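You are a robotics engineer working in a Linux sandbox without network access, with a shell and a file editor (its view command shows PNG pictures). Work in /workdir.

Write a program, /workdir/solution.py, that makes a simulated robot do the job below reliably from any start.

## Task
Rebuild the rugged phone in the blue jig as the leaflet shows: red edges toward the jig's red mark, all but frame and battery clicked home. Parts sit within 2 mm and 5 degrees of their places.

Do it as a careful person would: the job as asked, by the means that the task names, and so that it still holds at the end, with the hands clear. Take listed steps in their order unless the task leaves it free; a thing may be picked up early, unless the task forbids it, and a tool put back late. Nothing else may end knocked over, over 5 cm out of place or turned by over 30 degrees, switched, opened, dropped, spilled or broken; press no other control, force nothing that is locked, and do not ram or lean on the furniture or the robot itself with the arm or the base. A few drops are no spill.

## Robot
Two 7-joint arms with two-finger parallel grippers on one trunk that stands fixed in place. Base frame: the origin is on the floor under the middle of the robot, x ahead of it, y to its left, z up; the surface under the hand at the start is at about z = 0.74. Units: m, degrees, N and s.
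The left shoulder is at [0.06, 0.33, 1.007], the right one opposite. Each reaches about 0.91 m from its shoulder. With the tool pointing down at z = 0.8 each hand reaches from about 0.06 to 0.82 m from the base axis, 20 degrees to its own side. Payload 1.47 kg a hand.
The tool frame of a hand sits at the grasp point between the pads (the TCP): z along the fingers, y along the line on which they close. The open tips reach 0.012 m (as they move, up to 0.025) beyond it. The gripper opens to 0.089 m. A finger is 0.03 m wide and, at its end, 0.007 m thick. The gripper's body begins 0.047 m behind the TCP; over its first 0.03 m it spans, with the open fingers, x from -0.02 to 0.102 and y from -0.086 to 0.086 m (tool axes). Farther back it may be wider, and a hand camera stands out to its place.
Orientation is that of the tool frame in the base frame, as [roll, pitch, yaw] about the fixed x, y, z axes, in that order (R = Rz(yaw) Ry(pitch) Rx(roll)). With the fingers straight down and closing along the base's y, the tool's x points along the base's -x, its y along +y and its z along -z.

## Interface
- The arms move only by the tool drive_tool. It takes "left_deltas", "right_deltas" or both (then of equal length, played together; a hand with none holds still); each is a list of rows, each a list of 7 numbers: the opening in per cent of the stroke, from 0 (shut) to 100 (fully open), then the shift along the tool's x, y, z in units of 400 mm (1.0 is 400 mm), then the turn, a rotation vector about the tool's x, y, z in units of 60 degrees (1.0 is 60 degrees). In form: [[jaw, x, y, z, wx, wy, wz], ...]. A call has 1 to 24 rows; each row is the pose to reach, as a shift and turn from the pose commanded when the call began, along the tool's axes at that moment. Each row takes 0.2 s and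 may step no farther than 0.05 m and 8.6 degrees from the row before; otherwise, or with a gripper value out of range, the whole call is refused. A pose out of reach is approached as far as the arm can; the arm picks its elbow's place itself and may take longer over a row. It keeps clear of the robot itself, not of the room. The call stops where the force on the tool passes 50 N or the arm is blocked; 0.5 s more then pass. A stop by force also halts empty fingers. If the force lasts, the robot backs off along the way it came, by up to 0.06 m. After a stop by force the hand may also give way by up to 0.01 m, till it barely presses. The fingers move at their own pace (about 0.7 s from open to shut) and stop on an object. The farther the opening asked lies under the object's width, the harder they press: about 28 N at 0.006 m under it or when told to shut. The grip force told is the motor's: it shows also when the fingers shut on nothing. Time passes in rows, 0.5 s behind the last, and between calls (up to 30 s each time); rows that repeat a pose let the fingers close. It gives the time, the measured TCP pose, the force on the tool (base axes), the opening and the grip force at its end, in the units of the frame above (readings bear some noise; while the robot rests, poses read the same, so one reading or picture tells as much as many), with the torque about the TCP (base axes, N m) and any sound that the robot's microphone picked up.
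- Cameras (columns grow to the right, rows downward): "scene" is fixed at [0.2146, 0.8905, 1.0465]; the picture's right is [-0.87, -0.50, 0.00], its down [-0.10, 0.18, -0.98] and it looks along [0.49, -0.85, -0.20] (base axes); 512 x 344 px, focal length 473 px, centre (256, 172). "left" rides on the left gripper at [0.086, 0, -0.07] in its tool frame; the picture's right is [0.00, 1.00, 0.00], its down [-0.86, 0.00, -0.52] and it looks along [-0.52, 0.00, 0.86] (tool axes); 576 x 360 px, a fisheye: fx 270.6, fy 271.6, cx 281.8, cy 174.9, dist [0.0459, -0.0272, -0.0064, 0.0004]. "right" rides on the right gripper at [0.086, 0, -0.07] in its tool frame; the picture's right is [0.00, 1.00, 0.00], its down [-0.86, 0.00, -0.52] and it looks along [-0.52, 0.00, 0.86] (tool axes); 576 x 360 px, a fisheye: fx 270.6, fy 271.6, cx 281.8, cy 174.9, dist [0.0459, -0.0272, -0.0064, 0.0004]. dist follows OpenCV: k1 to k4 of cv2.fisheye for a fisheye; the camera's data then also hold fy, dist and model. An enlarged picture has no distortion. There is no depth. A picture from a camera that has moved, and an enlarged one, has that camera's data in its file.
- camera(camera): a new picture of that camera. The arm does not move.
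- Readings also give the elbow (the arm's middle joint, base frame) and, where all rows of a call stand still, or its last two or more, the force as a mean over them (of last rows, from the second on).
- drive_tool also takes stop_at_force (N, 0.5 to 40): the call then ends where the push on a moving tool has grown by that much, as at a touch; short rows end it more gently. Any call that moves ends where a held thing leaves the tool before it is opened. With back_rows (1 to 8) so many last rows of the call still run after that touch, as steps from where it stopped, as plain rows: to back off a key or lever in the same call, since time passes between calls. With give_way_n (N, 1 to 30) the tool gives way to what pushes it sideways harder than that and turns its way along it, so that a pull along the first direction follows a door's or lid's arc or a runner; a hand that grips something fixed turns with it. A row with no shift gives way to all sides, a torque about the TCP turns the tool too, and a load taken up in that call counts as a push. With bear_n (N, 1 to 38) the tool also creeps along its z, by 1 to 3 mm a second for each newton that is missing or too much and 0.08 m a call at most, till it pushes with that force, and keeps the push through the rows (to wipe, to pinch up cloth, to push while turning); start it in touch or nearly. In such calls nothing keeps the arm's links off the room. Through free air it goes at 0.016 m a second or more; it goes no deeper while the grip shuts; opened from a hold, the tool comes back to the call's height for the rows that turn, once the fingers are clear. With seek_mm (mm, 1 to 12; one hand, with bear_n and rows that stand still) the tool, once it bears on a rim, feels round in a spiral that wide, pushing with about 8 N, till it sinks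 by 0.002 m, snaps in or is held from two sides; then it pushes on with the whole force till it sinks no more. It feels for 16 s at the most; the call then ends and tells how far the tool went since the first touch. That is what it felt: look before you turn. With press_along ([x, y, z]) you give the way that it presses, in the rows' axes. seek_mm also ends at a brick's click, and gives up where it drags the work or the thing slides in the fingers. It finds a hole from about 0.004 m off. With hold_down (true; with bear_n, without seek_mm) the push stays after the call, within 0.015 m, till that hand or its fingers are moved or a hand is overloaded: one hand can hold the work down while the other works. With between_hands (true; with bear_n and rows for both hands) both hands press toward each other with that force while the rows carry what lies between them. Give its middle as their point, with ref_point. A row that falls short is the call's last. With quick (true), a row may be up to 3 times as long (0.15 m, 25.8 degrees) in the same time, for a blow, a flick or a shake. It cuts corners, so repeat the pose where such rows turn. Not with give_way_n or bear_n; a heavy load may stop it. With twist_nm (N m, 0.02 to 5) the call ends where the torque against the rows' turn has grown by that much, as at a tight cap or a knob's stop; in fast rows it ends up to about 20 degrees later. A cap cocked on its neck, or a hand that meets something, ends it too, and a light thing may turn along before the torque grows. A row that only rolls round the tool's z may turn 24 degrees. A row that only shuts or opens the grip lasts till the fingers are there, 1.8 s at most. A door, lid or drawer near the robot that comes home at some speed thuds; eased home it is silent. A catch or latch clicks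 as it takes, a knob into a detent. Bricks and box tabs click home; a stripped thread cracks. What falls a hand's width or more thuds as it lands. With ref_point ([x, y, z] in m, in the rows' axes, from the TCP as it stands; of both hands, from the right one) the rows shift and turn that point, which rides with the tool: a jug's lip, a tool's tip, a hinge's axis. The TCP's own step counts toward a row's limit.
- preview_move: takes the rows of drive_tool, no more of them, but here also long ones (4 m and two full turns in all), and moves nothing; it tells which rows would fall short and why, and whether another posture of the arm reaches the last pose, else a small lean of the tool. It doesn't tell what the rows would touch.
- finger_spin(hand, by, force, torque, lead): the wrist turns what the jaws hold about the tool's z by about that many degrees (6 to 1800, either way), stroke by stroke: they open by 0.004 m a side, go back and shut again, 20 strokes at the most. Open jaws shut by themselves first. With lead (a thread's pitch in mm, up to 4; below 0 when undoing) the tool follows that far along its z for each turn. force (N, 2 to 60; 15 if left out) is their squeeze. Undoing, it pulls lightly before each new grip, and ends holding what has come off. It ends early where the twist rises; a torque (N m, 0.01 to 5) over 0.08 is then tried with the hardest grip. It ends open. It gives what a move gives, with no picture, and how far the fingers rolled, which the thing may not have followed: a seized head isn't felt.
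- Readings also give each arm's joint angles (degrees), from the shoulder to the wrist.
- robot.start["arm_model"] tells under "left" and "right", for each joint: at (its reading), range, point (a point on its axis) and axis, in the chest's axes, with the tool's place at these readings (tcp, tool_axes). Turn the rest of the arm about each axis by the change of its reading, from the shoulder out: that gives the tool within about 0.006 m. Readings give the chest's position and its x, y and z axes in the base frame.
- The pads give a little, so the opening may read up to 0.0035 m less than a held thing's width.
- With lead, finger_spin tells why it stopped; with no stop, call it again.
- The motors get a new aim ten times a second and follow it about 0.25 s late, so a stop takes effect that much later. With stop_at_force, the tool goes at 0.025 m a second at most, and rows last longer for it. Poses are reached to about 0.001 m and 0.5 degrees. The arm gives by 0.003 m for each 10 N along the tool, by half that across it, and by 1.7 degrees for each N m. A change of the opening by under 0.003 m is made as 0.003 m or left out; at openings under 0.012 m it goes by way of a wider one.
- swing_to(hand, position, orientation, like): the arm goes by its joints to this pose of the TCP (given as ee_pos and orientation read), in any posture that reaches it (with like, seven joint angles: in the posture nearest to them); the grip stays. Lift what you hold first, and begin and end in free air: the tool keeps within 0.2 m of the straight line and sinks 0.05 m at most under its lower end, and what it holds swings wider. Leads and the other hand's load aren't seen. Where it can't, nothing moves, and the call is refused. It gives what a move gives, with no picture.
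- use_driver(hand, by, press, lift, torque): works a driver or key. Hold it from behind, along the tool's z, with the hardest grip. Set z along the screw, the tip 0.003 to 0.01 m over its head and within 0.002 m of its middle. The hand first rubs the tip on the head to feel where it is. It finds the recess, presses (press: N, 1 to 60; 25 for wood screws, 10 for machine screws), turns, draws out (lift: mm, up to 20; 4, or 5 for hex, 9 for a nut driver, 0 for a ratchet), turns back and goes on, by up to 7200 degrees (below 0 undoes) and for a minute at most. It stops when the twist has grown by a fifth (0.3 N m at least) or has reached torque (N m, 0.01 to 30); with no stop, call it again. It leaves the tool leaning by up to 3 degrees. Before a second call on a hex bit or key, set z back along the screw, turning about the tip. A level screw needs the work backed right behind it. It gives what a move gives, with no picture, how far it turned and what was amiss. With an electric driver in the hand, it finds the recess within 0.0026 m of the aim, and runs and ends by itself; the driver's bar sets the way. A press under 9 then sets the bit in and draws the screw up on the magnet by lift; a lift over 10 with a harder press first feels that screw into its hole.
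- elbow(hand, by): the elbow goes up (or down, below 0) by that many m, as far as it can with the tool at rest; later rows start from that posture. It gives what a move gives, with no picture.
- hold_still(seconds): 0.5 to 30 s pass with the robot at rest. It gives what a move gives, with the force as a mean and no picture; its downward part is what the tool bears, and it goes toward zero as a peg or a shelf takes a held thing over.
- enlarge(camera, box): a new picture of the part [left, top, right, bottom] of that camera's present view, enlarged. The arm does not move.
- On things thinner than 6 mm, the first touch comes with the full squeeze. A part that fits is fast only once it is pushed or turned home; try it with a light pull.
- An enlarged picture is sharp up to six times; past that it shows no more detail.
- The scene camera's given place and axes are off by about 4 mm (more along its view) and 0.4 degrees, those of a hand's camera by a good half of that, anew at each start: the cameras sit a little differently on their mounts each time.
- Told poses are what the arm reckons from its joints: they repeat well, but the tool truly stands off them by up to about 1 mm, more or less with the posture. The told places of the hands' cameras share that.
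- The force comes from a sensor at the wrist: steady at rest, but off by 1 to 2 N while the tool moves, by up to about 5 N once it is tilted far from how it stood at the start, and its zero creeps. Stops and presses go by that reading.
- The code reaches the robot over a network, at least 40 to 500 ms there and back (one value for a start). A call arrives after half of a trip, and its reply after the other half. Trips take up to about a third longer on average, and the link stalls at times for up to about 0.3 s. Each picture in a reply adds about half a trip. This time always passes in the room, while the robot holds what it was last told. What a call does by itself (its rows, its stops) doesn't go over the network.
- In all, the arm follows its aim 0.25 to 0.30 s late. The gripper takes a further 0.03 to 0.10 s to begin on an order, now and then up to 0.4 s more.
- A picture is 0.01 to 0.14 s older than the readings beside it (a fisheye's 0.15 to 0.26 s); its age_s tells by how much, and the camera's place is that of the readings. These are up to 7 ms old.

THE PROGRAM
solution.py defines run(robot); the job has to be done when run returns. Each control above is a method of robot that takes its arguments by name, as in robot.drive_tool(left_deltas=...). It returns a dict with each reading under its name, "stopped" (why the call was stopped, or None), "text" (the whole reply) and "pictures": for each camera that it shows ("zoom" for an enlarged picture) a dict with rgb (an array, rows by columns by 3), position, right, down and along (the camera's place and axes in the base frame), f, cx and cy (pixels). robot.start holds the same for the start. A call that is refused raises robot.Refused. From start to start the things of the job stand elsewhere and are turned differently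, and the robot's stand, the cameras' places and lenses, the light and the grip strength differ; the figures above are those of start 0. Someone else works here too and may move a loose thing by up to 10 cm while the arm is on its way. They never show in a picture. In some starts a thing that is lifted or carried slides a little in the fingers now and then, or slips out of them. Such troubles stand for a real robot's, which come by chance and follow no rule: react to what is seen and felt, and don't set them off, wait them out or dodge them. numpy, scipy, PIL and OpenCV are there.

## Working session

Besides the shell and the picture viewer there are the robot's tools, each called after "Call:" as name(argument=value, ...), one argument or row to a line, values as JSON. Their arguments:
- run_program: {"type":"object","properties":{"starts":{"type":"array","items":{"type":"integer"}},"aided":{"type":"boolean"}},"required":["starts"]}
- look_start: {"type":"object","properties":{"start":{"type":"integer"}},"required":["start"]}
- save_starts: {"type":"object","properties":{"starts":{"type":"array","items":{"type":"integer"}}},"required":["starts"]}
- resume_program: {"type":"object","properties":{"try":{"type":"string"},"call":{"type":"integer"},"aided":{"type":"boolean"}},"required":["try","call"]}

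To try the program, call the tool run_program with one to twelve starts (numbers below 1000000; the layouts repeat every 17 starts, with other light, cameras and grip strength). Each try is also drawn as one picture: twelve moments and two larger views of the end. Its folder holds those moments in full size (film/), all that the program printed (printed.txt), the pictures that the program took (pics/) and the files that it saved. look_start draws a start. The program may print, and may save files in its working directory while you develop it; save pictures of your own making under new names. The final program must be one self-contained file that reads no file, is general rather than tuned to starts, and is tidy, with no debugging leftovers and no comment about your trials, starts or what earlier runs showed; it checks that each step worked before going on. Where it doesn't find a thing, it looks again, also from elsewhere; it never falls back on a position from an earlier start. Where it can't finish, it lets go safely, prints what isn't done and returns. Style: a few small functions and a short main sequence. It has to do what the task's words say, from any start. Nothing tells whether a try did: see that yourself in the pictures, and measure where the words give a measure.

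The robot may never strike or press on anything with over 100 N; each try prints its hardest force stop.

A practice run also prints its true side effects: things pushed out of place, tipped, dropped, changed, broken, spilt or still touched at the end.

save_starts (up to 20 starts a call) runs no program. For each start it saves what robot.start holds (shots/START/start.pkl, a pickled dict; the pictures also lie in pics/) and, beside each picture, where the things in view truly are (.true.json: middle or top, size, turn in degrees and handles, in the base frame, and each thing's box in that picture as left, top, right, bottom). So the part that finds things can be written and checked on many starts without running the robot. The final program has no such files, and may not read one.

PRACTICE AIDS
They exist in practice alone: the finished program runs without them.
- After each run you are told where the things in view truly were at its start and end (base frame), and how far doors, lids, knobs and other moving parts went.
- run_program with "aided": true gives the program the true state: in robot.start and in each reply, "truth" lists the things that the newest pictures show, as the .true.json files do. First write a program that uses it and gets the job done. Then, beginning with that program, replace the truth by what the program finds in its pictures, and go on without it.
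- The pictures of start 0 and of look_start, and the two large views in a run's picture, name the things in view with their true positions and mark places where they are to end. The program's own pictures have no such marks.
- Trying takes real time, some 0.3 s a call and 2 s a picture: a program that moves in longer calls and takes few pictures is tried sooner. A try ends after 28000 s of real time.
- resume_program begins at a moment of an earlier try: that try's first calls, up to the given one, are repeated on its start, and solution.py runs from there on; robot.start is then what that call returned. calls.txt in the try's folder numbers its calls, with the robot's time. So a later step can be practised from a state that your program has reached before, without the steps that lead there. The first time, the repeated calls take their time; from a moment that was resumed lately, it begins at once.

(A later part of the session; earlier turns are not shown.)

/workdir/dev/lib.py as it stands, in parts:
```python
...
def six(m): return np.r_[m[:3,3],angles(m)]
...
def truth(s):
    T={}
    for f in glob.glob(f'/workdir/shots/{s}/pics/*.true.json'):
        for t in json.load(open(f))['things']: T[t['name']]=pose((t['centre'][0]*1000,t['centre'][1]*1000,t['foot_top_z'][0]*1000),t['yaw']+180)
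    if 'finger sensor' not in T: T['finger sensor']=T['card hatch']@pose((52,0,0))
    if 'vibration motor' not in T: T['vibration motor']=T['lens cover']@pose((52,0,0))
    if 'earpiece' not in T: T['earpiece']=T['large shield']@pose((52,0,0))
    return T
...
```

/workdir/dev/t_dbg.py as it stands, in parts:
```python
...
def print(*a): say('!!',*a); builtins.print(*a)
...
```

```bash
cd /workdir/dev; cat t_dbg.py; echo ------; cat t_drop.py; echo ------; cat st.py; echo -----; cat lib.py; echo ----; diff src_040/e_find.py src/e_find.py; diff src_040/f_work.py src/f_work.py
```

```text
import pickle, time, builtins
np.set_printoptions(suppress=True,precision=2,linewidth=200)
HOMES=(); LOG=[]; _F=open('dbg.txt','w'); CUR=['jig']; _H=[None]; _N=[0]
def say(*a): builtins.print(*a,file=_F,flush=True)
def print(*a): say('!!',*a); builtins.print(*a)
def six(m): return np.r_[m[:3,3],angles(m)]
_look=Hand.look
def look(self,place,radius):
    v=_look(self,place,radius); v.idx=len(LOG)
    LOG.append(dict(rgb=cv2.imencode('.jpg',v.rgb,[1,97,cv2.IMWRITE_JPEG_SAMPLING_FACTOR,cv2.IMWRITE_JPEG_SAMPLING_FACTOR_444])[1],f=v.focal,centre=v.centre,hand=v.hand,opening=v.opening,camera=v.camera,mount=self.mount,tag='%d %s'%(v.idx,CUR[0]),fits=[]))
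    return v
Hand.look=look
_read=Hand.read
def read(self,reply):
    _read(self,reply); _H[0]=self; heard=[l for l in reply.get('text','').splitlines() if l.startswith('heard')]
    if self.side=='left' and (heard or reply['stopped'] or abs(reply['left_force'][2])>4 or 'reach' in reply['text']):
        say('    t%.0f'%reply['clock'],six(self.pose).round(1),'F',self.force.round(1),'w%.1f'%self.opening,*heard,str(reply['stopped']).split('): ')[-1].replace('the force on the tool changed by as much as was asked; the commanded pose now lies on the row\'s line, as far along as the tool got','touch')[:70])
Hand.read=read
_search=search
def search(view,*a,**k):
    r=_search(view,*a,**k); search.last=r[0][0]; return r
_fit=fit
def fit(views,shape,guess,*a,**k):
    r=_fit(views,shape,guess,*a,**k); fit.last=r[1]
    if len(views)>1: say('  fit',six(r[0]),'%.2f'%r[1],six(r[2]))
    return r
_measure=measure
def measure(view,shape,guess,*a,**k):
    r=_measure(view,shape,guess,*a,**k)
    if r is None:
        say('  #%d measure FAILED %.2f %.2f'%(view.idx,search.last,fit.last)); LOG[view.idx]['fits'].append((shape.edges,shape.boxes,guess,guess)); return r
    LOG[view.idx]['fits'].append((shape.edges,shape.boxes,guess,r))
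    say('  #%d measure'%view.idx,six(r),'d',six(inv(guess)@r)[:4],'%.2f %.2f'%(search.last,fit.last)); return r
_rec=recognise
def recognise(view,white,part,guess,reach,**k):
    r=_rec(view,white,part,guess,reach,**k)
    if reach<50: say('  rec #%d'%view.idx,' | '.join('%.2f %s'%(s,six(m)[:4].round()) for s,m in r))
    else: ALL.extend(r)
    return r
ALL=[]; _likely=Bench.likely
def likely(self,part):
    ALL.clear(); r=_likely(self,part); say('  rec all',' | '.join('%.2f %s'%(s,six(m)[:4].round()) for s,m in sorted(ALL,key=lambda q:-q[0]) if any(m is x for x in r))); return r
Bench.likely=likely
_miss=miss
def miss(part,at,seat):
    r=_miss(part,at,seat); say('  miss %.2f'%r[1],six(inv(seat)@at)); return r
def _wrap(name):
    f=globals()[name]
    def g(*a,**k):
        part=a[1]; CUR[0]=part.name.split()[-1]+' '+name
        say(('\n== ' if name=='install' else ' ')+name,part.name,'t%.0f'%_H[0].reply['clock'],'J',np.round(_H[0].reply['left_joint angles']),*a[2:3] if name in('pick','drag','stage','shove') else ())
        r=f(*a,**k)
        if name=='feel_height': say('  z %.2f'%part.at[2,3])
        if name=='press':
            h=a[0].hand
            for turn in HOMES:
                h.move(pose(h.aim[:3,3],angles(a[0].jig.at)[0]+turn),jaw=min(88,width_of(part,turn)+14),rest=4)
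                say('  HOME',turn); CUR[0]=part.name.split()[-1]+' home'; q=compare(a[0],part,a[0].jig.at@pose(part.seat),3)
                if q[0] is not None: miss(part,*q)
        if name=='pick': say('  held',six(r),'w%.1f'%_H[0].opening)
        return r
    globals()[name]=g
for _n in ('pick','place','press','feel_height','drag','stage','loosen','shove'):
    if _n in globals(): _wrap(_n)
_run=run
def run(robot):
    t=time.time()
    try: _run(robot)
    finally:
        pickle.dump(LOG,open('log.pkl','wb')); say('real',time.time()-t,'cpu',time.process_time())

_level=Bench.level
def level(self):
    n=len(self.heights); _level(self)
    if len(self.heights)>n: say('  heights',self.heights)
Bench.level=level

_persist=persist
def persist(bench,part,step):
    CUR[0]=part.name.split()[-1]; say('\n== install',part.name,'t%.0f'%_H[0].reply['clock'],'J',np.round(_H[0].reply['left_joint angles']))
    return _persist(bench,part,step)
_obst=Bench.obstacles
def obstacles(self,part):
    r=_obst(self,part); LOG[-1]['stereo']=(part.name,part.at.copy(),self.white); say('  stereo #%d'%(len(LOG)-1),len(r),
        ' '.join('%d/%d:%.0f'%(t,s,crowding(r,Grip(t,shift=s),2*PAD_HALF,width_of(part,t)+PLAY+14)) for t in (0,90) for s in (0,-11.5,11.5))); return r
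Bench.obstacles=obstacles
------


import random
_rng=random.Random(); _done=set(); _DROP=[None]; BIG=0
_row=Hand.row
def row(self,goal):
    if _DROP[0] is not None and np.linalg.norm(goal[:2,3]-_DROP[0][0])<=_DROP[0][1]:
        _DROP[1:]=[goal]; self.jaw=self.opening+4; _DROP[0]=None
    return _row(self,goal)
Hand.row=row
_carry=carry
def carry(bench,part,held,goal):
    h=bench.hand
    if not _done: _rng.seed(int(bench.white[0]*1000)+SEED); _done.add(0)
    if part.name not in _done and (part.radius<22 or BIG):
        _done.add(part.name); there=goal@inv(held); d=np.linalg.norm((there-h.aim)[:2,3]); f=_rng.uniform(0,d)
        _DROP[:]=[(there[:2,3].copy(),f)]
        _move=Hand.move
        def move(self,goal=None,jaw=None,step=40.0,rest=0,**o):
            if goal is not None and _DROP[0] is not None:
                a,b=self.aim[:2,3],goal[:2,3]; c,r=_DROP[0]; da,db=np.linalg.norm(a-c),np.linalg.norm(b-c)
                if db<r:
                    k=min(1,(da-r+20)/max(da-db,1e-6)); yaw=self.heading+k*(unwound(angles(goal)[0])-self.heading)
                    _move(self,pose((*(a+k*(b-a)),goal[2,3]),yaw,angles(goal)[1]),jaw,step,1)
                    if _DROP[0] is not None: _DROP[:]=[None,self.pose]; _move(self,jaw=self.opening+4,rest=2)
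                    raise Trouble('DROP')
            return _move(self,goal,jaw,step,rest,**o)
        Hand.move=move
        try: return _carry(bench,part,held,goal)
        finally:
            Hand.move=_move; _DROP[0]=None; say('  DROP',six(inv(bench.jig.at)@part.at))
    return _carry(bench,part,held,goal)
SEED=0
def print(*a):
    say('!!',*a)
    if 'DROP' not in a[0]: builtins.print(*a)
_pers=persist
def persist(bench,part,step):
    try: _pers(bench,part,step)
    except Trouble:
        say('!! GIVEN UP',part.name)
        if part.radius>25: raise
------
from lib import *
import sys
def stereo(run,start,i):
    V=loaddbg(run,start); name,at,white=V.L[i]['stereo'][:3]; part=[p for p in parts() if p.name==name][0]; part.at=at
    return [V[i-1],V[i]],white,part
def crowd(points,hand,opening):
    x,y,z=apply(inv(hand@pose(-UP*tip_length(opening))),points).T
    return np.clip(np.min([PAD_HALF-abs(x),opening/2+7+0.45*z-abs(y),z-1.5],axis=0)+0.5,0,3).sum()/20
def show(run,start,i):
    views,white,part=stereo(run,start,i)
    m=[recognise(v,white,part,part.at,6)[0] for v in views]
    if m[0][0]<0.4: return
    r=obstacles(views,part); at=part.at
    im=draw(views[0],[],400/views[0].rgb.shape[1]); k=400/views[0].rgb.shape[1]
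    for q,z in zip(views[0].pixels(apply(at,r))*k,r[:,2]):
        cv2.circle(im,tuple(int(a) for a in q),0,(255,0,0) if z>9 else (255,0,255) if z>5.5 else (0,0,255) if z>2.5 else (0,255,0),-1)
    for n,lean in enumerate((0,20,45)):
        cv2.putText(im,' '.join('%.0f'%crowd(r,over(pose(),Grip(t,lean),width_of(part,t)+5,part.grip),width_of(part,t)+5) for t in (0,90,180,270)),(4,360+n*17),0,0.5,(0,0,0),2)
    cv2.putText(im,'%.0f'%angles(at)[0],(360,390),0,0.5,(0,0,0),2)
    return im
if __name__=='__main__':
    run=int(sys.argv[1]); ims=[]
    for s in sys.argv[2:]:
        V=loaddbg(run,s); seen=set()
        for i,d in enumerate(V.L):
            if 'stereo' in d and d['stereo'][0] not in seen:
                seen.add(d['stereo'][0]); ims.append(show(run,s,i))
    mont([i for i in ims if i is not None],5)
-----
import glob,pickle
exec(''.join(open(f).read() for f in sorted(glob.glob('/workdir/dev/src/*.py'))))
from tk import mont,gam,grid
np.set_printoptions(suppress=True,precision=2,linewidth=200)
def mkview(d,mount=np.eye(4)):
    if 'camera' in d:
        c=d['camera']; p=dict(rgb=d['rgb'],f=d['f'],cx=d['centre'][0]+.5,cy=d['centre'][1]+.5,position=c[:3,3]/1000,right=c[:3,0],down=c[:3,1],along=c[:3,2]); v=View(p,d['hand'],d['opening'],mount)
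    else:
        H=np.eye(4)
        if 'tcp' in d: H[:3,:3]=d['R']; H[:3,3]=d['tcp']; H=H@FLIP
        else:
            A=np.array([d['right'],d['down'],d['along']]); H[:3,:3]=A.T@LENS_AXES; H[:3,3]=np.array(d['position'])*1000-H[:3,:3]@LENS
        v=View(d,H,d.get('w',88.7),mount)
    v.tag=d.get('tag'); return v
def loadlog(run,mount=np.eye(4)): return [mkview(d,mount) for d in pickle.load(open(glob.glob('/workdir/runs/%03d_*/log.pkl'%run)[0],'rb'))]
def six(m): return np.r_[m[:3,3],angles(m)]
def draw(v,items,scale=1.0,others=()):
    im=cv2.resize(gam(v.rgb),None,fx=scale,fy=scale,interpolation=cv2.INTER_CUBIC if scale>1 else cv2.INTER_AREA)
    for k,(s,m) in enumerate(items):
        e=s.edges[v.visible(s,m,[o for o in list(items)+list(others) if o[0] is not s])]
        for q in (v.pixels(apply(m,e[:,:3]))+.5)*scale-.5: cv2.circle(im,tuple(int(a*16) for a in q),12,[(0,255,0),(255,0,255),(0,255,255)][k%3],-1,cv2.LINE_AA,4)
    cv2.putText(im,str(v.tag),(4,14),0,0.45,(255,255,0),1)
    return im
import json
def loadrun(run,start,mount=np.eye(4)): return [mkview(d,mount) for d in pickle.load(open('/workdir/runs/%03d_start%d/log.pkl'%(run,start),'rb'))]
def truth(s):
    T={}
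    for f in glob.glob(f'/workdir/shots/{s}/pics/*.true.json'):
        for t in json.load(open(f))['things']: T[t['name']]=pose((t['centre'][0]*1000,t['centre'][1]*1000,t['foot_top_z'][0]*1000),t['yaw']+180)
    if 'finger sensor' not in T: T['finger sensor']=T['card hatch']@pose((52,0,0))
    if 'vibration motor' not in T: T['vibration motor']=T['lens cover']@pose((52,0,0))
    if 'earpiece' not in T: T['earpiece']=T['large shield']@pose((52,0,0))
    return T
def mosaic(views,x0,x1,y0,y1,res,z=755):
    X,Y=np.meshgrid(np.arange(x1,x0,-res),np.arange(y1,y0,-res),indexing='ij'); G=np.dstack([X,Y,0*X+z])
    out=np.zeros(G.shape,np.uint8); best=np.zeros(X.shape)
    for v in views:
        p=v.pixels(G).astype(np.float32); m=v.margin(p); im=cv2.remap(v.rgb,p[...,0],p[...,1],cv2.INTER_LINEAR)
        out[m>best]=im[m>best]; best=np.maximum(best,m)
    return out
def loaddbg(run,start='*'):
    out=[]
    for d in pickle.load(open(glob.glob('/workdir/runs/%03d_start%s/log.pkl'%(run,start))[0],'rb')):
        d['rgb']=cv2.imdecode(d['rgb'],1); v=mkview(d); v.fits=[(Shape(e,b),g,r) for e,b,g,r in d['fits']]; v.mount=d['mount']; out.append(v)
    return out
class loaddbg:
    def __init__(self,run,start='*'): self.L=pickle.load(open(glob.glob('/workdir/runs/%03d_start%s/log.pkl'%(run,start))[0],'rb'))
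    def __len__(self): return len(self.L)
    def __getitem__(self,i):
        if isinstance(i,slice): return [self[k] for k in range(*i.indices(len(self.L)))]
        d=dict(self.L[i]); d['rgb']=cv2.imdecode(d['rgb'],1); v=mkview(d); v.fits=[(Shape(e,b),g,r) for e,b,g,r in d['fits']]; v.mount=d['mount']; return v
----
6a7
> ASIDE = 55.0  # of the two pictures that tell heights
57a59,71
> def obstacles(views, part):
>     """Points on the edges round a part, in its axes, from two pictures taken from either side of it."""
>     cell, steps, eye = 0.4, np.arange(-20, 21), views[0].camera[:3, 3]
>     plans = [Plan(view, part.at[:3, 3] + UP * part.size[2], int((part.radius + 27) / cell), cell) for view in views]
>     one, other = (plan.image - cv2.GaussianBlur(plan.image, (0, 0), 3) for plan in plans)
>     unlike = np.array([cv2.blur(abs(one - np.roll(other, step, (0, 1))).sum(2), (5, 5)) for step in steps])
>     sure = (np.linalg.norm(plans[0].edges, axis=2) > T1) & (unlike.min(0) < T2 * np.median(unlike, axis=0))
>     points = plans[0].points[sure]
>     points = apply(inv(part.at), points + (eye - points) * steps[unlike.argmin(0)[sure], None] * cell / (2 * ASIDE))
>     own = (abs(points[:, :2]) < np.divide(part.size[:2], 2) + 2.5).all(1)
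>     return points[~own] + UP * (part.size[2] - np.percentile(points[own, 2], 60) if own.any() else 0)
> T1,T2=0.35,0.55
> 
68,70c82,85
<     def overhead(self, place, radius):
<         """A picture from as nearly straight above a place as the arm gets."""
<         self.hand.travel(pose((np.clip(place[0] + radius / 2 - 38, 350, 620), np.clip(place[1], 0, 600), 990), 0, 31), OPEN)
---
>     def overhead(self, place, radius, aside=0.0):
>         """A picture from as nearly straight above a place as the arm gets, or from this far aside along x and y."""
>         low, high = np.add((350, 0), abs(aside)), np.subtract((620, 600), abs(aside))
>         self.hand.travel(pose((*np.clip((place[0] + radius / 2 - 38, place[1]), low, high) + aside, 990), 0, 31), OPEN)
109a125,130
>     def obstacles(self, part):
>         """Points, in a part's axes, on the edges round it that stand higher than its underside, by two pictures."""
>         reach, aside, cell = part.radius + 36, 55, 0.4
>         views = [self.overhead(part.at[:3, 3], reach, side) for side in (-aside, aside)]
>         return raised_edges(views, self.white, part, reach, aside, cell)
> 
136c157,160
<         hand, jig = self.hand, self.jig
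---
>         hand, jig, views = self.hand, self.jig, []
>         hand.move(raised(hand.aim, 950), step=15)
>         hand.begin(hand.robot.swing_to(hand=hand.side, **READY))
>         self.heights.clear()
138d161
<         views = []
4a5,7
> PLAY = 5.0  # how much wider than a part the fingers open
> 
> 
51d53
<     opening = width + (4.5 if at[2, 3] > bench.jig.at[2, 3] + 3 or part.long else 7)
54c56
<     hand.move(over(at, grip, width, part.size[2] + 12), opening, rest=3)
---
>     hand.move(over(at, grip, width, part.size[2] + 12), width + PLAY, rest=3)
60a63
>     part.tried = []
131,143c134,163
< def loosen(bench, part, tries):
<     """Gets a part out of a place where it can't be gripped as usual; in another way at each try."""
<     jig = bench.jig
<     place = apply(inv(jig.at), part.at[:3, 3])
<     axis = np.argmax(abs(place[:2]) - np.divide(jig.size[:2], 2))
<     heading = turn_toward(part, jig.at[:3, axis] * place[axis]) + (0 if part.long else 90 * tries)
<     turn = best_turn(bench, part, 0 if part.long else heading)
<     grip = Grip(turn, shift=11.5 * np.cos(np.radians(turn - heading)))
<     if tries % 2 if part.long else tries > 3:
<         sight(bench, part, grip, TILTS)
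<         drag(bench, part, grip, (part.at @ pose(yaw=heading))[:3, 0] * 22)
<     else:
<         stage(bench, part, grip)
---
> def crowding(obstacles, grip, length, width):
>     """How much of the obstacles reaches into a rectangle under a grip, which widens upward as the fingers do."""
>     x, y, z = apply(pose((-grip.shift, 0, 0)) @ pose(yaw=-grip.turn), obstacles).T
>     return np.clip(np.minimum(length / 2 - abs(x), width / 2 + 0.45 * z - abs(y)) + 1, 0, 3).sum() / 20
> 
> 
> def shove(bench, part, grip):
>     sight(bench, part, grip, TILTS)
>     drag(bench, part, grip, (part.at @ pose(yaw=grip.turn))[:3, 0] * np.sign(grip.shift) * 22)
> 
> 
> def loosen(bench, part):
>     """Moves a part to where it can be gripped as usual, in the way that has the most room; True if there was need."""
>     obstacles, ways = bench.obstacles(part), []
>     for turn in (best_turn(bench, part, part.turn + quarter) for quarter in (0, 90)):
>         width, length = width_of(part, turn), width_of(part, turn + 90)
>         for shift in (0, -11.5, 11.5):
>             grip = Grip(turn, shift=shift)
>             cost = crowding(obstacles, grip, 2 * PAD_HALF, width + PLAY + 14)
>             if not ways:
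>                 ways.append((cost, None, grip))
>             if width < 80:
>                 ways.append((cost + 4 + abs(shift) / 6, stage, grip))
>             if shift:
>                 ways.append((crowding(obstacles, Grip(turn, shift=np.sign(shift) * (length / 2 + 18)), 36, width + 3) + 15, shove, grip))
>     _, way, grip = min(ways, key=lambda way: way[0] + 12 * part.tried.count(way[1:]))
>     part.tried.append((way, grip))
>     if way:
>         way(bench, part, grip)
>     return bool(way)
215,216c235,236
< def fetch(bench, part, misses):
<     """Finds and picks a part; one that is out of reach, or was missed twice, is moved first."""
---
> def fetch(bench, part):
>     """Finds and picks a part; one that is out of reach or hemmed in is moved first."""
221,223c241,247
<     elif misses > 1:
<         loosen(bench, part, misses - 2)
<         bench.locate(part)
---
>     if part.tried is None:
>         part.tried = []
>     else:
>         for _ in range(3):
>             if not loosen(bench, part):
>                 break
>             bench.locate(part)
228,230c252,262
<     hand, misses = bench.hand, 0
<     for _ in range(12):
<         held = None
---
>     held = fetch(bench, part)
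>     bench.hand.snapped = False
>     place(bench, part, held)
>     press(bench, part)
>     bench.built += part.shape.at(part.seat)
> 
> 
> def persist(bench, part, step):
>     """Repeats a step till it works; what is in the hand after a failure is set down."""
>     hand = bench.hand
>     for _ in range(14):
232,237c264
<             held = fetch(bench, part, misses)
<             hand.snapped = False
<             place(bench, part, held)
<             press(bench, part)
<             bench.built += part.shape.at(part.seat)
<             return
---
>             return step()
240d266
<             misses = misses + 1 if held is None else 0
243c269
<             let_go(hand)
---
>                 let_go(hand)
246c272
<     raise Trouble(f"the {part.name} could not be fitted")
---
>     raise Trouble(f"no way was found to deal with the {part.name}")
252c278
<         bench.calibrate()
---
>         persist(bench, bench.jig, bench.calibrate)
254c280
<             install(bench, todo[0])
---
>             persist(bench, todo[0], lambda: install(bench, todo[0]))
```

```bash
cd /workdir; ls runs | tail -8; ls runs/044; ls runs/044/* | head -40; cat dev/sec.py dev/fails.py dev/sd.py
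```

```text
041_start34
043_start1000
043_start123456
043_start16
043_start34
044_start13
044_start34
044_start6
import sys,re
# sec.py run start pattern : the log of one part, without HOME views and reference measures
L=open('/workdir/runs/%03d_start%s/dbg.txt'%(int(sys.argv[1]),sys.argv[2])).read().split('\n== ')
for sec in L:
    if sys.argv[3] in sec.split('\n')[0]:
        ls=sec.split('  HOME')[0].split('\n'); out=[]; last=None
        for l in ls:
            m=re.match(r'  #(\d+) measure',l)
            if m:
                if m.group(1)==last and 'FAIL' not in l: continue
                last=m.group(1)
            if l.startswith(' feel_h'): continue
            l=re.sub(r' +',' ',l).replace('[ ','[').replace(' ]',']').replace(' None','')
            out.append(l[:150])
        print('\n'.join(out))
# the first pick view after a drop, for parts that needed more than n extra attempts
from lib import *
import re,sys
run=int(sys.argv[1]); n=int(sys.argv[2]); ims=[]
for s in sys.argv[3:]:
    V=loaddbg(run,s)
    for sec in open('/workdir/runs/%03d_start%s/dbg.txt'%(run,s)).read().split('\n== ')[1:]:
        m=re.search(r'DROP \[(.*)\]',sec); k=len(re.findall(r'!! ',sec))-1
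        name=re.match(r'install (.*) t\d',sec).group(1)
        print(s,name,'fails',k,'GIVEN UP' if 'GIVEN UP' in sec else '', np.array(m.group(1).split(),float)[:3].round() if m else '')
        if m and k>=n:
            q=re.search(r'rec #(\d+) [^\n]*\n pick',sec[m.end():]) or re.search(r'rec #(\d+)',sec[m.end():])
            v=V[int(q.group(1))]; v.tag='%s: %s%s'%(s,v.tag.replace(' place',''),' X' if 'GIVEN UP' in sec else ''); ims.append(draw(v,[],0.5))
mont(ims,5)
from lib import *
import sys
V=loaddbg(int(sys.argv[1]),sys.argv[2]); cols=int(sys.argv[3]); size=int(sys.argv[4])
mont([draw(V[abs(int(i))],[(s,r) for s,g,r in V[int(i)].fits] if int(i)>0 else [],size/576) for i in sys.argv[5:]],cols)ls: cannot access 'runs/044': No such file or directory
ls: cannot access 'runs/044/*': No such file or directory
```

```bash
cd /workdir/runs; for d in 0[23]*_start* 040_start* 043_start*; do f=$d/dbg.txt; [ -f $f ] || continue; grep -q DROP $f && continue; echo "$d: $(grep '^!!' $f | cut -c4- | tr '\n' ';' | cut -c1-230)"; done | awk -F: '$2!=" "' | tail -50; ls -d 0[23]*_start* 040_start* 043_start* | wc -l
```

```text
020_start4: logic board: it lies beside its seat;logic board: it is not in the fingers;logic board: it is not in the fingers;logic board: it lies beside its seat;logic board: it is not in the fingers;Stopped: the logic board could not be fitt
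022_start4: logic board: it is not in the fingers;logic board: it is not in the fingers;logic board: it is not in the fingers;logic board: it is not in the fingers;logic board: it is not in the fingers;Stopped: the logic board could not be fi
024_start4: wide camera: it is not seen where it should be;wide camera: its top was not felt;wide camera: its top was not felt;wide camera: its top was not felt;wide camera: its top was not felt;Stopped: the wide camera could not be fitted. N
025_start14: screen frame: it is not in the fingers;earpiece: it did not go home;earpiece: it did not go home;thick battery: the hand was stopped on its way;
028_start13: screen frame: the hand was stopped on its way;wide camera: it did not go home;thick battery: it lies beside its seat;thick battery: it did not go home;finger sensor: it lies beside its seat;
028_start14: wide camera: it lies beside its seat;wide camera: it was not found;thick battery: it was not gripped;thick battery: it did not go home;thick battery: it did not go home;thick battery: it did not go home;card hatch: it is not where
033_start1: thick battery: the hand was stopped on its way;back shell: it is not where it was seen;
033_start12: screen frame: the hand was stopped on its way;screen frame: the hand was stopped on its way;
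033_start13: main camera: the hand was stopped on its way;main camera: the hand was stopped on its way;main camera: the hand was stopped on its way;main camera: the hand was stopped on its way;main camera: the hand was stopped on its way;main 
034_start13: large shield: it lies beside its seat;large shield: it lies beside its seat;large shield: it lies beside its seat;vibration motor: it lies beside its seat;
034_start21: screen frame: it is not where it was seen;screen frame: it was not gripped;
034_start31: card hatch: the hand was stopped on its way;
039_start13: earpiece the fingers met something;vibration motor the fingers met something;finger sensor the fingers met something;card hatch the fingers met something;
039_start16: vibration motor the fingers met something;lens cover it is not where it was seen;card hatch the fingers met something;
039_start3: wide camera it is not where it was seen;main camera it is not where it was seen;loudspeaker the fingers met something;lens cover it was not gripped;card hatch it is not where it was seen;
039_start4: card hatch it is not where it was seen;
039_start6: main camera it was not gripped;vibration motor the fingers met something;
040_start18: back shell: it is not where it was seen;
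040_start2: thick battery: the hand was stopped on its way;thick battery: the hand was stopped on its way;thick battery: the hand was stopped on its way;
040_start23: main camera: it was not gripped;small shield: the hand was stopped on its way;small shield: the fingers met something;small shield: the fingers met something;small shield: the fingers met something;small shield: the fingers met so
040_start30: back shell: it is not where it was seen;
040_start34: Stopped: the hand was stopped on its way. Not fitted: screen frame, logic board, charging board, wide camera, earpiece, main camera, large shield, small shield, vibration motor, loudspeaker, thick battery, back shell, lens cover, 
040_start37: screen frame: it was not gripped;screen frame: the hand was stopped on its way;screen frame: it is not where it was seen;screen frame: it is not where it was seen;thick battery: the hand was stopped on its way;thick battery: it is
040_start41: Stopped: the hand was stopped on its way. Not fitted: screen frame, logic board, charging board, wide camera, earpiece, main camera, large shield, small shield, vibration motor, loudspeaker, thick battery, back shell, lens cover, 
040_start5: large shield: the hand was stopped on its way;thick battery: the hand was stopped on its way;
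69
```

```bash
cd /workdir/dev; cat > /tmp/q.py <<'E'
import sys; sys.path.insert(0,'/workdir/dev')
from lib import *
for s in range(17):
    try: T=truth(s)
    except Exception as e: print(s,e); continue
    j=[k for k in T if 'jig' in k][0]
    print(s,six(T[j])[:4].round(), ' '.join('%s:%d,%d'%(k.split()[-1][:4],*(T[k]-T[j])[:2,3]) for k in T if k!=j))
E
python /tmp/q.py
```

```text
Traceback (most recent call last):
  File "/tmp/q.py", line 6, in <module>
    j=[k for k in T if 'jig' in k][0]
      ~~~~~~~~~~~~~~~~~~~~~~~~~~~~^^^
IndexError: list index out of range
```

```bash
cd /workdir/dev; cat > /tmp/q.py <<'E'
import sys; sys.path.insert(0,'/workdir/dev')
from lib import *
print(list(truth(0)))
for s in range(17):
    try: T=truth(s)
    except Exception as e: print(s,e); continue
    print(s, ' '.join('%s:%d,%d'%(k.split()[-1][:4],*(T[k])[:2,3]) for k in T))
E
python /tmp/q.py; grep -h "  fit" /workdir/runs/034_start*/dbg.txt | cut -c1-60;  grep -h "  fit" /workdir/runs/040_start*/dbg.txt | cut -c1-60
```

```text
['screen frame', 'thick battery', 'logic board', 'charging board', 'main camera', 'wide camera', 'earpiece', 'large shield', 'small shield', 'loudspeaker', 'vibration motor', 'back shell', 'lens cover', 'finger sensor', 'card hatch', 'stage clip']
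0 fram:678,170 batt:710,30 boar:535,27 boar:620,28 came:560,428 came:554,376 earp:615,421 shie:609,369 shie:671,414 loud:665,363 moto:727,407 shel:779,190 cove:720,356 sens:782,401 hatc:776,349 clip:374,-170
1 fram:433,227 batt:749,31 boar:574,30 boar:659,30 came:552,416 came:554,365 shie:610,367 shie:664,421 loud:666,369 shel:709,196 cove:721,371 hatc:777,373 lid:586,550 pot:556,497 clip:374,-170 sens:775,424 moto:719,422 earp:608,418
2 fram:687,177 batt:750,30 boar:575,28 boar:660,29 came:493,412 came:488,360 earp:549,406 shie:543,354 shie:604,400 loud:599,348 shel:786,195 cove:655,342 sens:716,388 hatc:710,336 pot:556,497 boar:602,374 moto:660,393
3 fram:628,201 batt:692,48 boar:518,28 boar:603,38 came:484,419 came:479,367 earp:540,413 shie:535,362 shie:596,407 loud:590,356 moto:652,401 shel:721,193 cove:646,350 sens:707,396 hatc:702,344 head:564,-85
4 fram:644,230 batt:682,26 boar:508,38 boar:593,32 came:439,416 came:438,364 earp:495,415 shie:494,363 shie:551,414 loud:550,362 moto:607,413 shel:737,209 cove:606,361 sens:663,412 hatc:662,360 pot:506,497
5 fram:692,264 batt:725,79 boar:551,89 boar:635,85 came:536,480 came:533,428 earp:592,476 shie:589,424 shie:648,472 loud:645,421 moto:704,469 shel:780,260 cove:701,417 sens:760,465 hatc:757,414 clip:374,-120
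6 fram:418,213 batt:671,28 boar:496,25 boar:581,26 came:487,429 came:487,377 earp:543,428 shie:543,376 shie:599,428 loud:599,376 shel:712,249 cove:655,375 sens:711,426 hatc:711,374 head:564,-85 boar:586,26 moto:655,426
7 fram:646,206 batt:709,39 boar:534,41 boar:619,40 came:502,411 came:501,359 earp:558,410 shie:557,358 shie:614,409 loud:613,357 moto:670,407 shel:728,213 cove:669,356 sens:726,406 hatc:725,354 head:564,-85
8 fram:694,241 batt:772,87 boar:597,74 boar:682,80 came:562,483 came:560,431 earp:618,482 shie:616,430 shie:674,480 loud:672,428 shel:796,277 cove:728,426 sens:786,477 hatc:784,425 head:614,-35 clip:374,-120 moto:729,477
9 fram:440,231 batt:755,70 boar:580,70 boar:665,70 came:563,469 came:566,417 earp:619,471 shie:622,419 shie:675,474 loud:678,422 shel:709,222 cove:734,425 hatc:789,428 head:614,-35 clip:374,-120 pill:770,-40 sens:786,479 moto:731,476
10 fram:689,241 batt:708,96 boar:533,99 boar:618,98 came:561,487 came:561,435 earp:617,487 shie:617,435 shie:673,487 loud:673,435 shel:778,296 cove:729,436 sens:785,488 hatc:785,436 head:614,-35 pot:556,547 moto:729,488
11 fram:675,263 batt:679,126 boar:505,129 boar:590,128 came:565,532 came:562,481 earp:621,528 shie:617,477 shie:677,524 loud:673,473 shel:762,291 cove:729,468 hatc:785,464 clip:374,-116 disc:310,-75 sens:788,515 moto:732,519
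12 fram:727,229 batt:804,50 boar:629,43 boar:714,46 came:522,403 came:524,351 earp:578,405 shie:580,353 shie:634,407 loud:636,355 shel:814,186 cove:692,356 sens:746,410 hatc:748,358 clip:424,-170 head:664,-85 moto:690,407
13 fram:636,182 batt:616,34 boar:441,30 boar:526,32 came:491,395 came:497,344 earp:546,403 shie:553,351 shie:602,410 loud:609,358 moto:657,417 shel:732,200 cove:664,365 sens:713,424 hatc:720,372 head:564,-85
14 fram:735,202 batt:805,20 boar:630,20 boar:715,20 came:603,406 came:604,354 earp:659,406 shie:660,354 shie:715,406 loud:716,354 shel:827,190 cove:772,355 hatc:828,355 pot:606,497 lid:636,550 sens:828,407 moto:772,407
15 fram:689,233 batt:755,70 boar:580,70 boar:665,70 came:516,474 came:508,423 earp:571,466 shie:564,415 shie:627,458 loud:619,407 shel:775,258 cove:675,399 hatc:730,391 lid:525,600 pot:556,547 clip:374,-120 sens:737,442 moto:682,450
16 fram:388,239 batt:631,69 boar:456,69 boar:541,69 came:503,469 came:502,417 earp:559,467 shie:558,415 shie:615,465 loud:614,413 shel:691,222 cove:670,412 hatc:726,410 head:564,-35 pot:506,547 lid:475,600 sens:727,461 moto:671,463
  fit [524.81 209.67 752.7   90.    -0.03   0.  ] 0.86 [-0.2
  fit [574.92 210.28 752.7   90.2   -0.01   0.  ] 0.87 [ 0.0
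  fit [574.2  209.51 752.3   90.01  -0.01   0.  ] 0.88 [ 0.9
  fit [525.61 210.23 752.3   89.78  -0.01   0.  ] 0.87 [ 0.2
  fit [525.67 209.15 752.6   89.98  -0.01  -0.  ] 0.89 [ 0.0
  fit [574.61 259.76 752.4   89.95  -0.02  -0.  ] 0.88 [ 0.0
  fit [525.08 208.86 752.1   90.02  -0.01   0.  ] 0.86 [-0.4
  fit [575.39 260.35 752.8   89.86  -0.01  -0.01] 0.85 [-0.1
  fit [574.78 260.37 752.3   90.08  -0.     0.  ] 0.89 [-0.1
  fit [574.17 309.35 752.4   90.32  -0.03   0.  ] 0.85 [ 0.8
  fit [625.62 209.64 752.5   90.09   0.    -0.  ] 0.89 [ 0.8
  fit [573.97 259.97 751.9   89.71  -0.     0.01] 0.87 [ 1.0
  fit [574.78 258.76 751.8   90.    -0.02   0.01] 0.89 [-0.2
  fit [573.99 209.82 752.    90.     0.01   0.  ] 0.90 [-0.1
  fit [574.43 210.75 752.1   90.18   0.01  -0.  ] 0.87 [ 0.0
  fit [526.51 210.29 753.    89.94   0.01   0.  ] 0.76 [ 0.7
  fit [574.49 259.77 751.8   90.19   0.    -0.  ] 0.89 [ 0.9
  fit [624.78 211.04 752.    89.93   0.01   0.  ] 0.89 [ 0.2
  fit [525.04 210.67 751.8   89.9   -0.01   0.01] 0.89 [ 0.2
  fit [525.53 259.69 752.2   90.15  -0.02  -0.  ] 0.89 [ 0.8
  fit [525.58 209.96 752.2   90.25  -0.01   0.  ] 0.89 [ 0.7
  fit [576.84 260.73 752.5   90.06  -0.    -0.  ] 0.85 [ 0.2
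```

```bash
cd /workdir/dev; python sec.py 40 37 frame | head -60; grep -n "50 N" /workdir/runs/040_start37/dbg.txt | cut -c1-200
```

```text
install screen frame t100 J [36. 12. -21. 124. 6. 46. -79.]
 rec all 0.77 [628. 202. 740. 89.]
 rec #21 0.84 [628. 201. 740. 88.]
 pick screen frame t113 J [39. 2. -25. 124. -15. 25. 26.] Grip(turn=0.0, lean=0.0, shift=0.0)
 t127 [628. 200.7 770.2 88. -0. 0.2] F [0.2 0.1 0.6] w0.0 touch
 z 740.10
 #22 measure [629.01 201.4 740.09 87.9 -0.02 0.] d [0.76 -1.23 -0.01 -0.3] 0.85 0.94
 t138 [629.3 201.4 774.7 88. -0. 0.1] F [-0.1 0.1 0.2] w53.2 the held thing left the tool; the commanded pose is now the measured o
!! screen frame: it was not gripped
 rec #23 0.83 [630. 200. 740. 89.]
 pick screen frame t146 J [40. 2. -26. 123. -15. 26. 26.] Grip(turn=0.0, lean=0.0, shift=0.0)
 t160 [630.2 200.6 770.4 88.8 0.1 -0.] F [0.1 0.1 0.4] w0.0 touch
 z 740.30
 #24 measure [630.82 200.34 740.31 88.19 -0.02 0.] d [0.16 -0.61 0.01 -0.53] 0.86 0.95
 held [-0.29 0. -22.29 0. -0. 0.] w59.8
 place screen frame t171 J [34. 39. -24. 99. 20. 46. 88.]
 t176 [560.5 206.2 789.6 89.7 -0. -0.2] F [-0.6 0. 0.2] w52.8 the held thing left the tool; the commanded pose is now the measured o
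!! screen frame: the hand was stopped on its way
 rec #25 0.74 [595. 202. 751. 89.]
 pick screen frame t184 J [44. -5. -29. 129. -22. 26. 32.] Grip(turn=0.0, lean=0.0, shift=0.0)
 t199 [595.4 202. 777.5 88.6 0.1 -0.] F [0. 0.2 0.3] w0.0 touch
 z 747.40
 #26 measure FAILED 0.42 0.33
!! screen frame: it is not where it was seen
 rec #27 0.76 [593. 202. 747. 90.]
 pick screen frame t211 J [40. 2. -26. 123. -15. 26. 26.] Grip(turn=0.0, lean=0.0, shift=0.0)
 t225 [593.2 202.3 777.5 89.7 0.2 0.] F [0.5 0.1 0.7] w0.0 touch
 z 747.40
 #28 measure FAILED 0.49 0.49
!! screen frame: it is not where it was seen
 rec #29 0.77 [594. 202. 747. 90.]
 loosen screen frame t237 J [39. 2. -25. 123. -15. 26. 26.] 0
 stage screen frame t237 J [39. 2. -25. 123. -15. 26. 26.]
 pick screen frame t241 J [36. -41. -13. 157. -34. 39. 48.] Grip(turn=0, lean=0.0, shift=np.float64(7.041719095097281e-16))
 t257 [594.6 202.3 777.4 90.3 0.1 -0.1] F [0.1 0.1 0.6] w0.0 touch
 z 747.30
 #31 measure [593.59 203.39 746.78 90.47 -0.04 12.42] d [1.08 0.58 -0.52 0.03] 0.26 0.39
 held [0.72 0. -22.06 0. -0. 0.] w59.8
 t287 [381.5 193. 762.6 90.5 -0.2 0.1] F [-0.1 0. 1.] w59.8 touch
 rec #32 0.83 [382. 193. 740. 91.]
 pick screen frame t296 J [40. -40. -13. 156. -36. 40. 52.] Grip(turn=0.0, lean=0.0, shift=0.0)
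 t310 [381.7 192.5 770.4 90.9 -0.1 -0.] F [-0.3 0. 0.4] w0.0 touch
 z 740.30
 #33 measure [382.04 193.33 740.25 90.64 -0.03 0.01] d [0.56 -0.47 -0.05 -0.43] 0.88 0.96
 held [0.21 0. -21.84 0. -0. 0.] w59.8
 place screen frame t320 J [29. 1. -6. 154. 1. 25. 113.]
 #34 measure [526.4 209.72 759.6 90.55 -0.12 0.04] d [-0.42 -0.7 0.04 0.05] 0.80 0.99
 miss 1.11 [-0.25 -0.68 7.32 0.3 -0.1 0.04]
 t333 [524.9 210.4 774.1 90.4 -0.2 -0.] F [-0.3 -0.2 0.5] w59.8 touch
 #35 measure [525.61 210.34 752.29 90.54 -0.19 0.07] d [0.22 -0.01 -0.01 0.1] 0.88 0.99
 miss 0.67 [0.19 0.04 0.04 0.37 -0.17 0.07]
 press screen frame t337 J [23. 19. -8. 126. 5. 36. 101.]
 #36 measure [525.66 210.34 752.21 90.55 -0.14 0.03] d [0.19 -0.02 -0.03 0.38] 0.86 1.00
 miss 0.65 [0.21 0.1 -0.04 0.32 -0.12 0.02]
 t344 [525.6 209.9 782.4 90.3 -0.2 -0.] F [-0.1 -0.2 0.6] w0.0 touch

234:    t758 [535.1 361.7 779.7 -94.4   0.1  -0.1] F [ 0.1 -0.5  0.7] w0.0 the force on the tool passed its limit at 50 N (the readings are from 
```

```bash
cd /workdir/dev; python sec.py 40 37 battery | head -70
```

```text
install thick battery t1007 J [81. 47. -69. 115. 53. 58. 75.]
 rec all 0.81 [691. 49. 751. 97.]
 rec #83 0.81 [692. 49. 751. 96.]
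 pick thick battery t1017 J [93. 32. -72. 108. 26. 35. 14.] Grip(turn=0.0, lean=0.0, shift=0.0)
 t1031 [692.9 48.8 784.2 95.6 -0.1 0.1] F [0.4 -0.6 1.3] w0.0 touch
 z 751.10
 #84 measure [693.23 48.77 751.07 96.87 -0.01 -0.] d [-0.04 -1.04 -0.03 1.19] 0.70 0.98
 held [-0.04 0. -26.93 0. -0. 0.] w50.0
 place thick battery t1041 J [48. 69. -53. 56. 51. 74. 102.]
 t1043 [635.4 100.3 792. 96.8 0.1 0.] F [0. -0.6 0.6] w42.7 the held thing left the tool; the commanded pose is now the measured o
!! thick battery: the hand was stopped on its way
 rec #85 0.80 [663. 84. 744. 98.]
 pick thick battery t1052 J [92. 23. -72. 115. 17. 30. 14.] Grip(turn=0.0, lean=0.0, shift=0.0)
 t1064 [663.4 83.1 784.2 97.8 -0.2 0.1] F [-0.1 -0.5 1.] w0.0 touch
 z 751.10
 #86 measure FAILED 0.31 0.48
!! thick battery: it is not where it was seen
 rec #87 0.69 [664. 84. 751. 98.]
 pick thick battery t1076 J [90. 24. -70. 113. 16. 31. 17.] Grip(turn=0.0, lean=0.0, shift=0.0)
 t1090 [664. 84.1 783.9 98.3 0.2 -0.1] F [0. -0.5 1.] w0.0 touch
 z 750.80
 #88 measure FAILED 0.31 0.45
!! thick battery: it is not where it was seen
 rec #89 0.71 [664. 84. 751. 99.]
 loosen thick battery t1102 J [90. 23. -68. 113. 14. 31. 18.] 0
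 stage thick battery t1102 J [90. 23. -68. 113. 14. 31. 18.]
 pick thick battery t1105 J [161. 52. -138. 157. 36. 39. -4.] Grip(turn=-90, lean=0.0, shift=np.float64(11.5))
 t1125 [675.8 85.7 781.2 9.1 -0.1 -0.1] F [-0.1 -0.5 0.8] w0.0 touch
 z 748.10
 #91 measure [664.7 83.09 747.09 98.3 -13.52 -0.17] d [-0.68 -0.84 -1.01 -0.9] 0.24 0.36
 held [-11.48 0. -24.11 90. -0. 0.] w56.0
 t1154 [390.2 184.7 764.7 0.3 0.1 0.1] F [-0.1 -0.4 0.9] w56.0 touch
 rec #92 0.88 [378. 185. 740. 91.]
 pick thick battery t1160 J [62. -49. -26. 157. -51. 53. 66.] Grip(turn=0.0, lean=0.0, shift=0.0)
 t1174 [377.9 184.7 773.2 91. 0.1 0.1] F [-0.2 -0.5 0.8] w0.0 touch
 z 740.10
 #93 measure [378.17 185.27 740.09 90.56 0. 0.01] d [0.31 -0.43 -0.01 -0.49] 0.78 0.97
 held [-0.27 0. -26.91 0. -0. 0.] w50.0
 place thick battery t1184 J [56. 0. -32. 154. 0. 26. 115.]
 t1186 [424.6 190.4 791.1 90.5 -0.3 0.2] F [-0.2 -0.4 0.4] w43.0 the held thing left the tool; the commanded pose is now the measured o
!! thick battery: the hand was stopped on its way
 rec #94 0.81 [399. 185. 744. 86.]
 pick thick battery t1195 J [56. -38. -28. 152. -49. 44. 60.] Grip(turn=0.0, lean=0.0, shift=0.0)
 t1209 [399.2 184.5 773.3 86.3 -0. -0.2] F [-0.2 -0.7 0.5] w0.0 touch
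 z 740.20
 #95 measure [399.01 185.61 740.27 86.15 -0.04 0.01] d [0.65 -0.31 0.07 -0.05] 0.80 0.98
 held [-0.15 0. -26.73 0. -0. 0.] w50.0
 place thick battery t1219 J [51. 4. -27. 150. 4. 27. 107.]
 #96 measure [526.24 199.37 765.66 90.64 0.16 0.33] d [0.52 -0.69 -0.01 0.24] 0.71 0.91
 miss 0.53 [-0.36 -0.16 7.5 0.31 0.24 0.29]
 t1232 [525.8 198.8 785.3 89.9 -0. 0.] F [-0.6 -0.5 1.] w50.0 touch
 #97 measure [526.38 199.12 758.56 90.2 -0. 0.29] d [-0.04 0.11 0. 0.06] 0.81 0.88
 miss 0.40 [-0.32 -0.21 0.27 -0.05 0.1 0.27]
 press thick battery t1236 J [41. 19. -26. 125. 14. 38. 96.]
 #98 measure [526.62 199. 758.34 90.18 -0.05 0.03] d [-0.44 -0.45 0.05 -0.06] 0.89 0.98
 miss 0.51 [-0.34 -0.36 0.07 -0.01 0.02 -0.01]
 t1243 [526.8 199.2 791.3 90.2 -0. 0.] F [-0.2 -0.5 0.4] w0.0 touch
```

```bash
cd /workdir/dev; sed -n 226,246p /workdir/runs/040_start37/dbg.txt | cut -c1-330; grep -n "758" /workdir/runs/040_start37/calls.txt | head; grep -c "passed its limit" /workdir/runs/0[34]*/dbg.txt | grep -v ":0"
```

```text
    t722 [540.2 266.3 792.8  90.   -0.   -0.4] F [-2.  -1.2 12. ] w0.0 None
    t723 [539.8 266.5 792.   89.9  -0.1  -0.6] F [-0.3 -1.9 11.4] w0.0 heard: snap None

== install large shield t726 J [ 148.  -22. -140.  124.  -21.   41.  113.]
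  rec all 0.51 [535. 362. 751.  85.]
  rec #63 0.62 [535. 361. 751.  85.]
 pick large shield t745 J [ 151.   22. -155.  145.   25.   26.  -23.] Grip(turn=180.0, lean=0.0, shift=0.0)
 feel_height large shield t745 J [ 151.   22. -155.  145.   25.   26.  -23.]
    t758 [535.1 361.7 779.7 -94.4   0.1  -0.1] F [ 0.1 -0.5  0.7] w0.0 the force on the tool passed its limit at 50 N (the readings are from 
  z 751.40
  #64 measure [536.15 361.31 751.43  84.25   0.02  -0.  ] d [ 0.09 -1.3   0.03 -1.14] 0.68 0.97
  held [   0.34    0.    -26.07 -180.     -0.      0.  ] w19.9
 place large shield t767 J [ 139.  -23. -142.  126.  -22.   38.  -83.]
  #65 measure [536.68 242.46 771.34  90.53  -0.04   0.1 ] d [ 0.45 -0.27  0.01  0.23] 0.68 0.88
  #65 measure [525.37 210.14 752.46  90.24   0.07  -0.03] d [ 0.18  0.21  0.16 -0.01] 0.62 0.87
  miss 0.57 [ 0.29 -0.45  9.24  0.29 -0.11  0.13]
    t780 [536.6 242.  789.1 -89.7   0.1  -0.2] F [-0.1 -0.6  1. ] w19.9 touch
  #66 measure [536.86 242.35 763.05  90.57  -0.     0.06] d [ 0.29 -0.08  0.    0.05] 0.73 0.86
  #66 measure [525.65 209.88 752.47  90.26   0.06  -0.04] d [-0.09 -0.07  0.17  0.01] 0.61 0.87
  miss 0.61 [ 0.43 -0.36  0.94  0.31 -0.06  0.1 ]
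 press large shield t784 J [ 149.  -23. -137.  124.  -24.   41.  -62.]
371:371 758.5 s drive_tool
758:758 1503.5 s enlarge
/workdir/runs/033_start13/dbg.txt:6
/workdir/runs/034_start13/dbg.txt:1
/workdir/runs/036_start13/dbg.txt:1
/workdir/runs/036_start7/dbg.txt:1
/workdir/runs/037_start16/dbg.txt:1
/workdir/runs/040_start37/dbg.txt:1
/workdir/runs/044_start34/dbg.txt:1
```

```bash
cd /workdir/runs; for r in 034_start13 036_start13 036_start7 037_start16 044_start34; do echo "--- $r"; grep -B4 -A1 "passed its limit" $r/dbg.txt | cut -c1-170; done; ls 040_start37; cat 040_start37/printed.txt | tail -12; sed -n 362,374p 040_start37/calls.txt
```

```text
--- 034_start13
  rec all 0.88 [608. 358. 751.  98.]
  rec #96 0.88 [608. 357. 751.  97.]
 pick loudspeaker t944 J [ 46.  -9. -49. 132. -12.  23.   5.] -90
 feel_height loudspeaker t944 J [ 46.  -9. -49. 132. -12.  23.   5.]
    t958 [608.9 356.8 782.7   6.7   0.1  -0.1] F [-0.4  0.2  0.5] w0.0 the force on the tool passed its limit at 50 N (the readings are from 
  z 752.40
--- 036_start13
!! charging board: it was not gripped
  rec #76 0.59 [527. 224. 759. -58.]
 pick charging board t525 J [-109.   29.  127.  140.  -55.   39.   54.] 0.0
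 feel_height charging board t525 J [-109.   29.  127.  140.  -55.   39.   54.]
    t539 [527.  225.  787.2 -58.6   0.1   0.3] F [-0.2  0.2  0.8] w0.0 the force on the tool passed its limit at 50 N (the readings are from 
  z 758.40
--- 036_start7
    t540 [525.8 158.1 789.2  90.5  -0.   -1.2] F [ 0.7  3.5 26.8] w0.0 None
    t541 [525.6 158.1 789.2  90.5  -0.1  -1.5] F [-1.3  3.8 31.1] w0.0 None
    t542 [525.6 158.1 789.2  90.5  -0.1  -1.6] F [-0.8  4.2 32.8] w0.0 None
    t544 [525.6 158.  789.1  90.5  -0.1  -1.6] F [-2.6  4.9 36.9] w0.0 None
    t546 [526.2 158.  789.8  90.6  -0.   -1.5] F [-3.8  5.2 39.1] w0.0 the force on the tool passed its limit at 50 N (the readings are from 
!! charging board: it did not go home
--- 037_start16
  #411 measure FAILED 0.28 0.35
    t2249 [526.2 152.9 767.5  90.   -0.1   0.2] F [-1.1 -0.5  1. ] w25.2 touch
    t2253 [525.3 152.9 767.7  90.   -0.4   0.5] F [  6.4  -4.9 -22.5] w21.2 None
  held [  8.18   0.   -25.76 -90.    -0.     0.  ] w21.2
    t2254 [526.2 152.7 771.3  89.9  -1.4   0.5] F [ 0.1 -0.4  1.3] w11.2 the force on the tool passed its limit at 80 N (the readings are from 
!! large shield: the hand was stopped on its way
--- 044_start34
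 feel_height earpiece t1246 J [-132.  -45.  125.  107.   46.   53.  -25.]
    t1256 [601.7 326.7 770.2   2.1   0.1  -0. ] F [-0.8 -0.7  1.7] w0.0 touch
  z 740.30
    t1257 [601.8 326.8 770.    2.1  -0.   -0. ] F [-2.7 -1.1  6.5] w0.0 None
    t1258 [606.4 327.  770.1   2.1  -0.3   0.1] F [-0.4 -0.6  1. ] w0.0 the force on the tool passed its limit at 50 N (the readings are from 
  rec #176 0.18 [556. 302. 740.   0.]
calls.txt
dbg.txt
film
film.png
log.pkl
pics
printed.txt
solution.py
screen frame: it was not gripped
screen frame: the hand was stopped on its way
screen frame: it is not where it was seen
screen frame: it is not where it was seen
thick battery: the hand was stopped on its way
thick battery: it is not where it was seen
thick battery: it is not where it was seen
thick battery: the hand was stopped on its way
back shell: the hand was stopped on its way
362 723.2 s drive_tool
363 724.2 s drive_tool
364 725.8 s drive_tool
365 740.5 s drive_tool
366 744.6 s drive_tool
367 744.8 s enlarge
368 753.4 s drive_tool
369 755.8 s drive_tool
370 757.6 s drive_tool
371 758.5 s drive_tool
372 760.5 s drive_tool
373 760.7 s enlarge
374 762.3 s drive_tool
```

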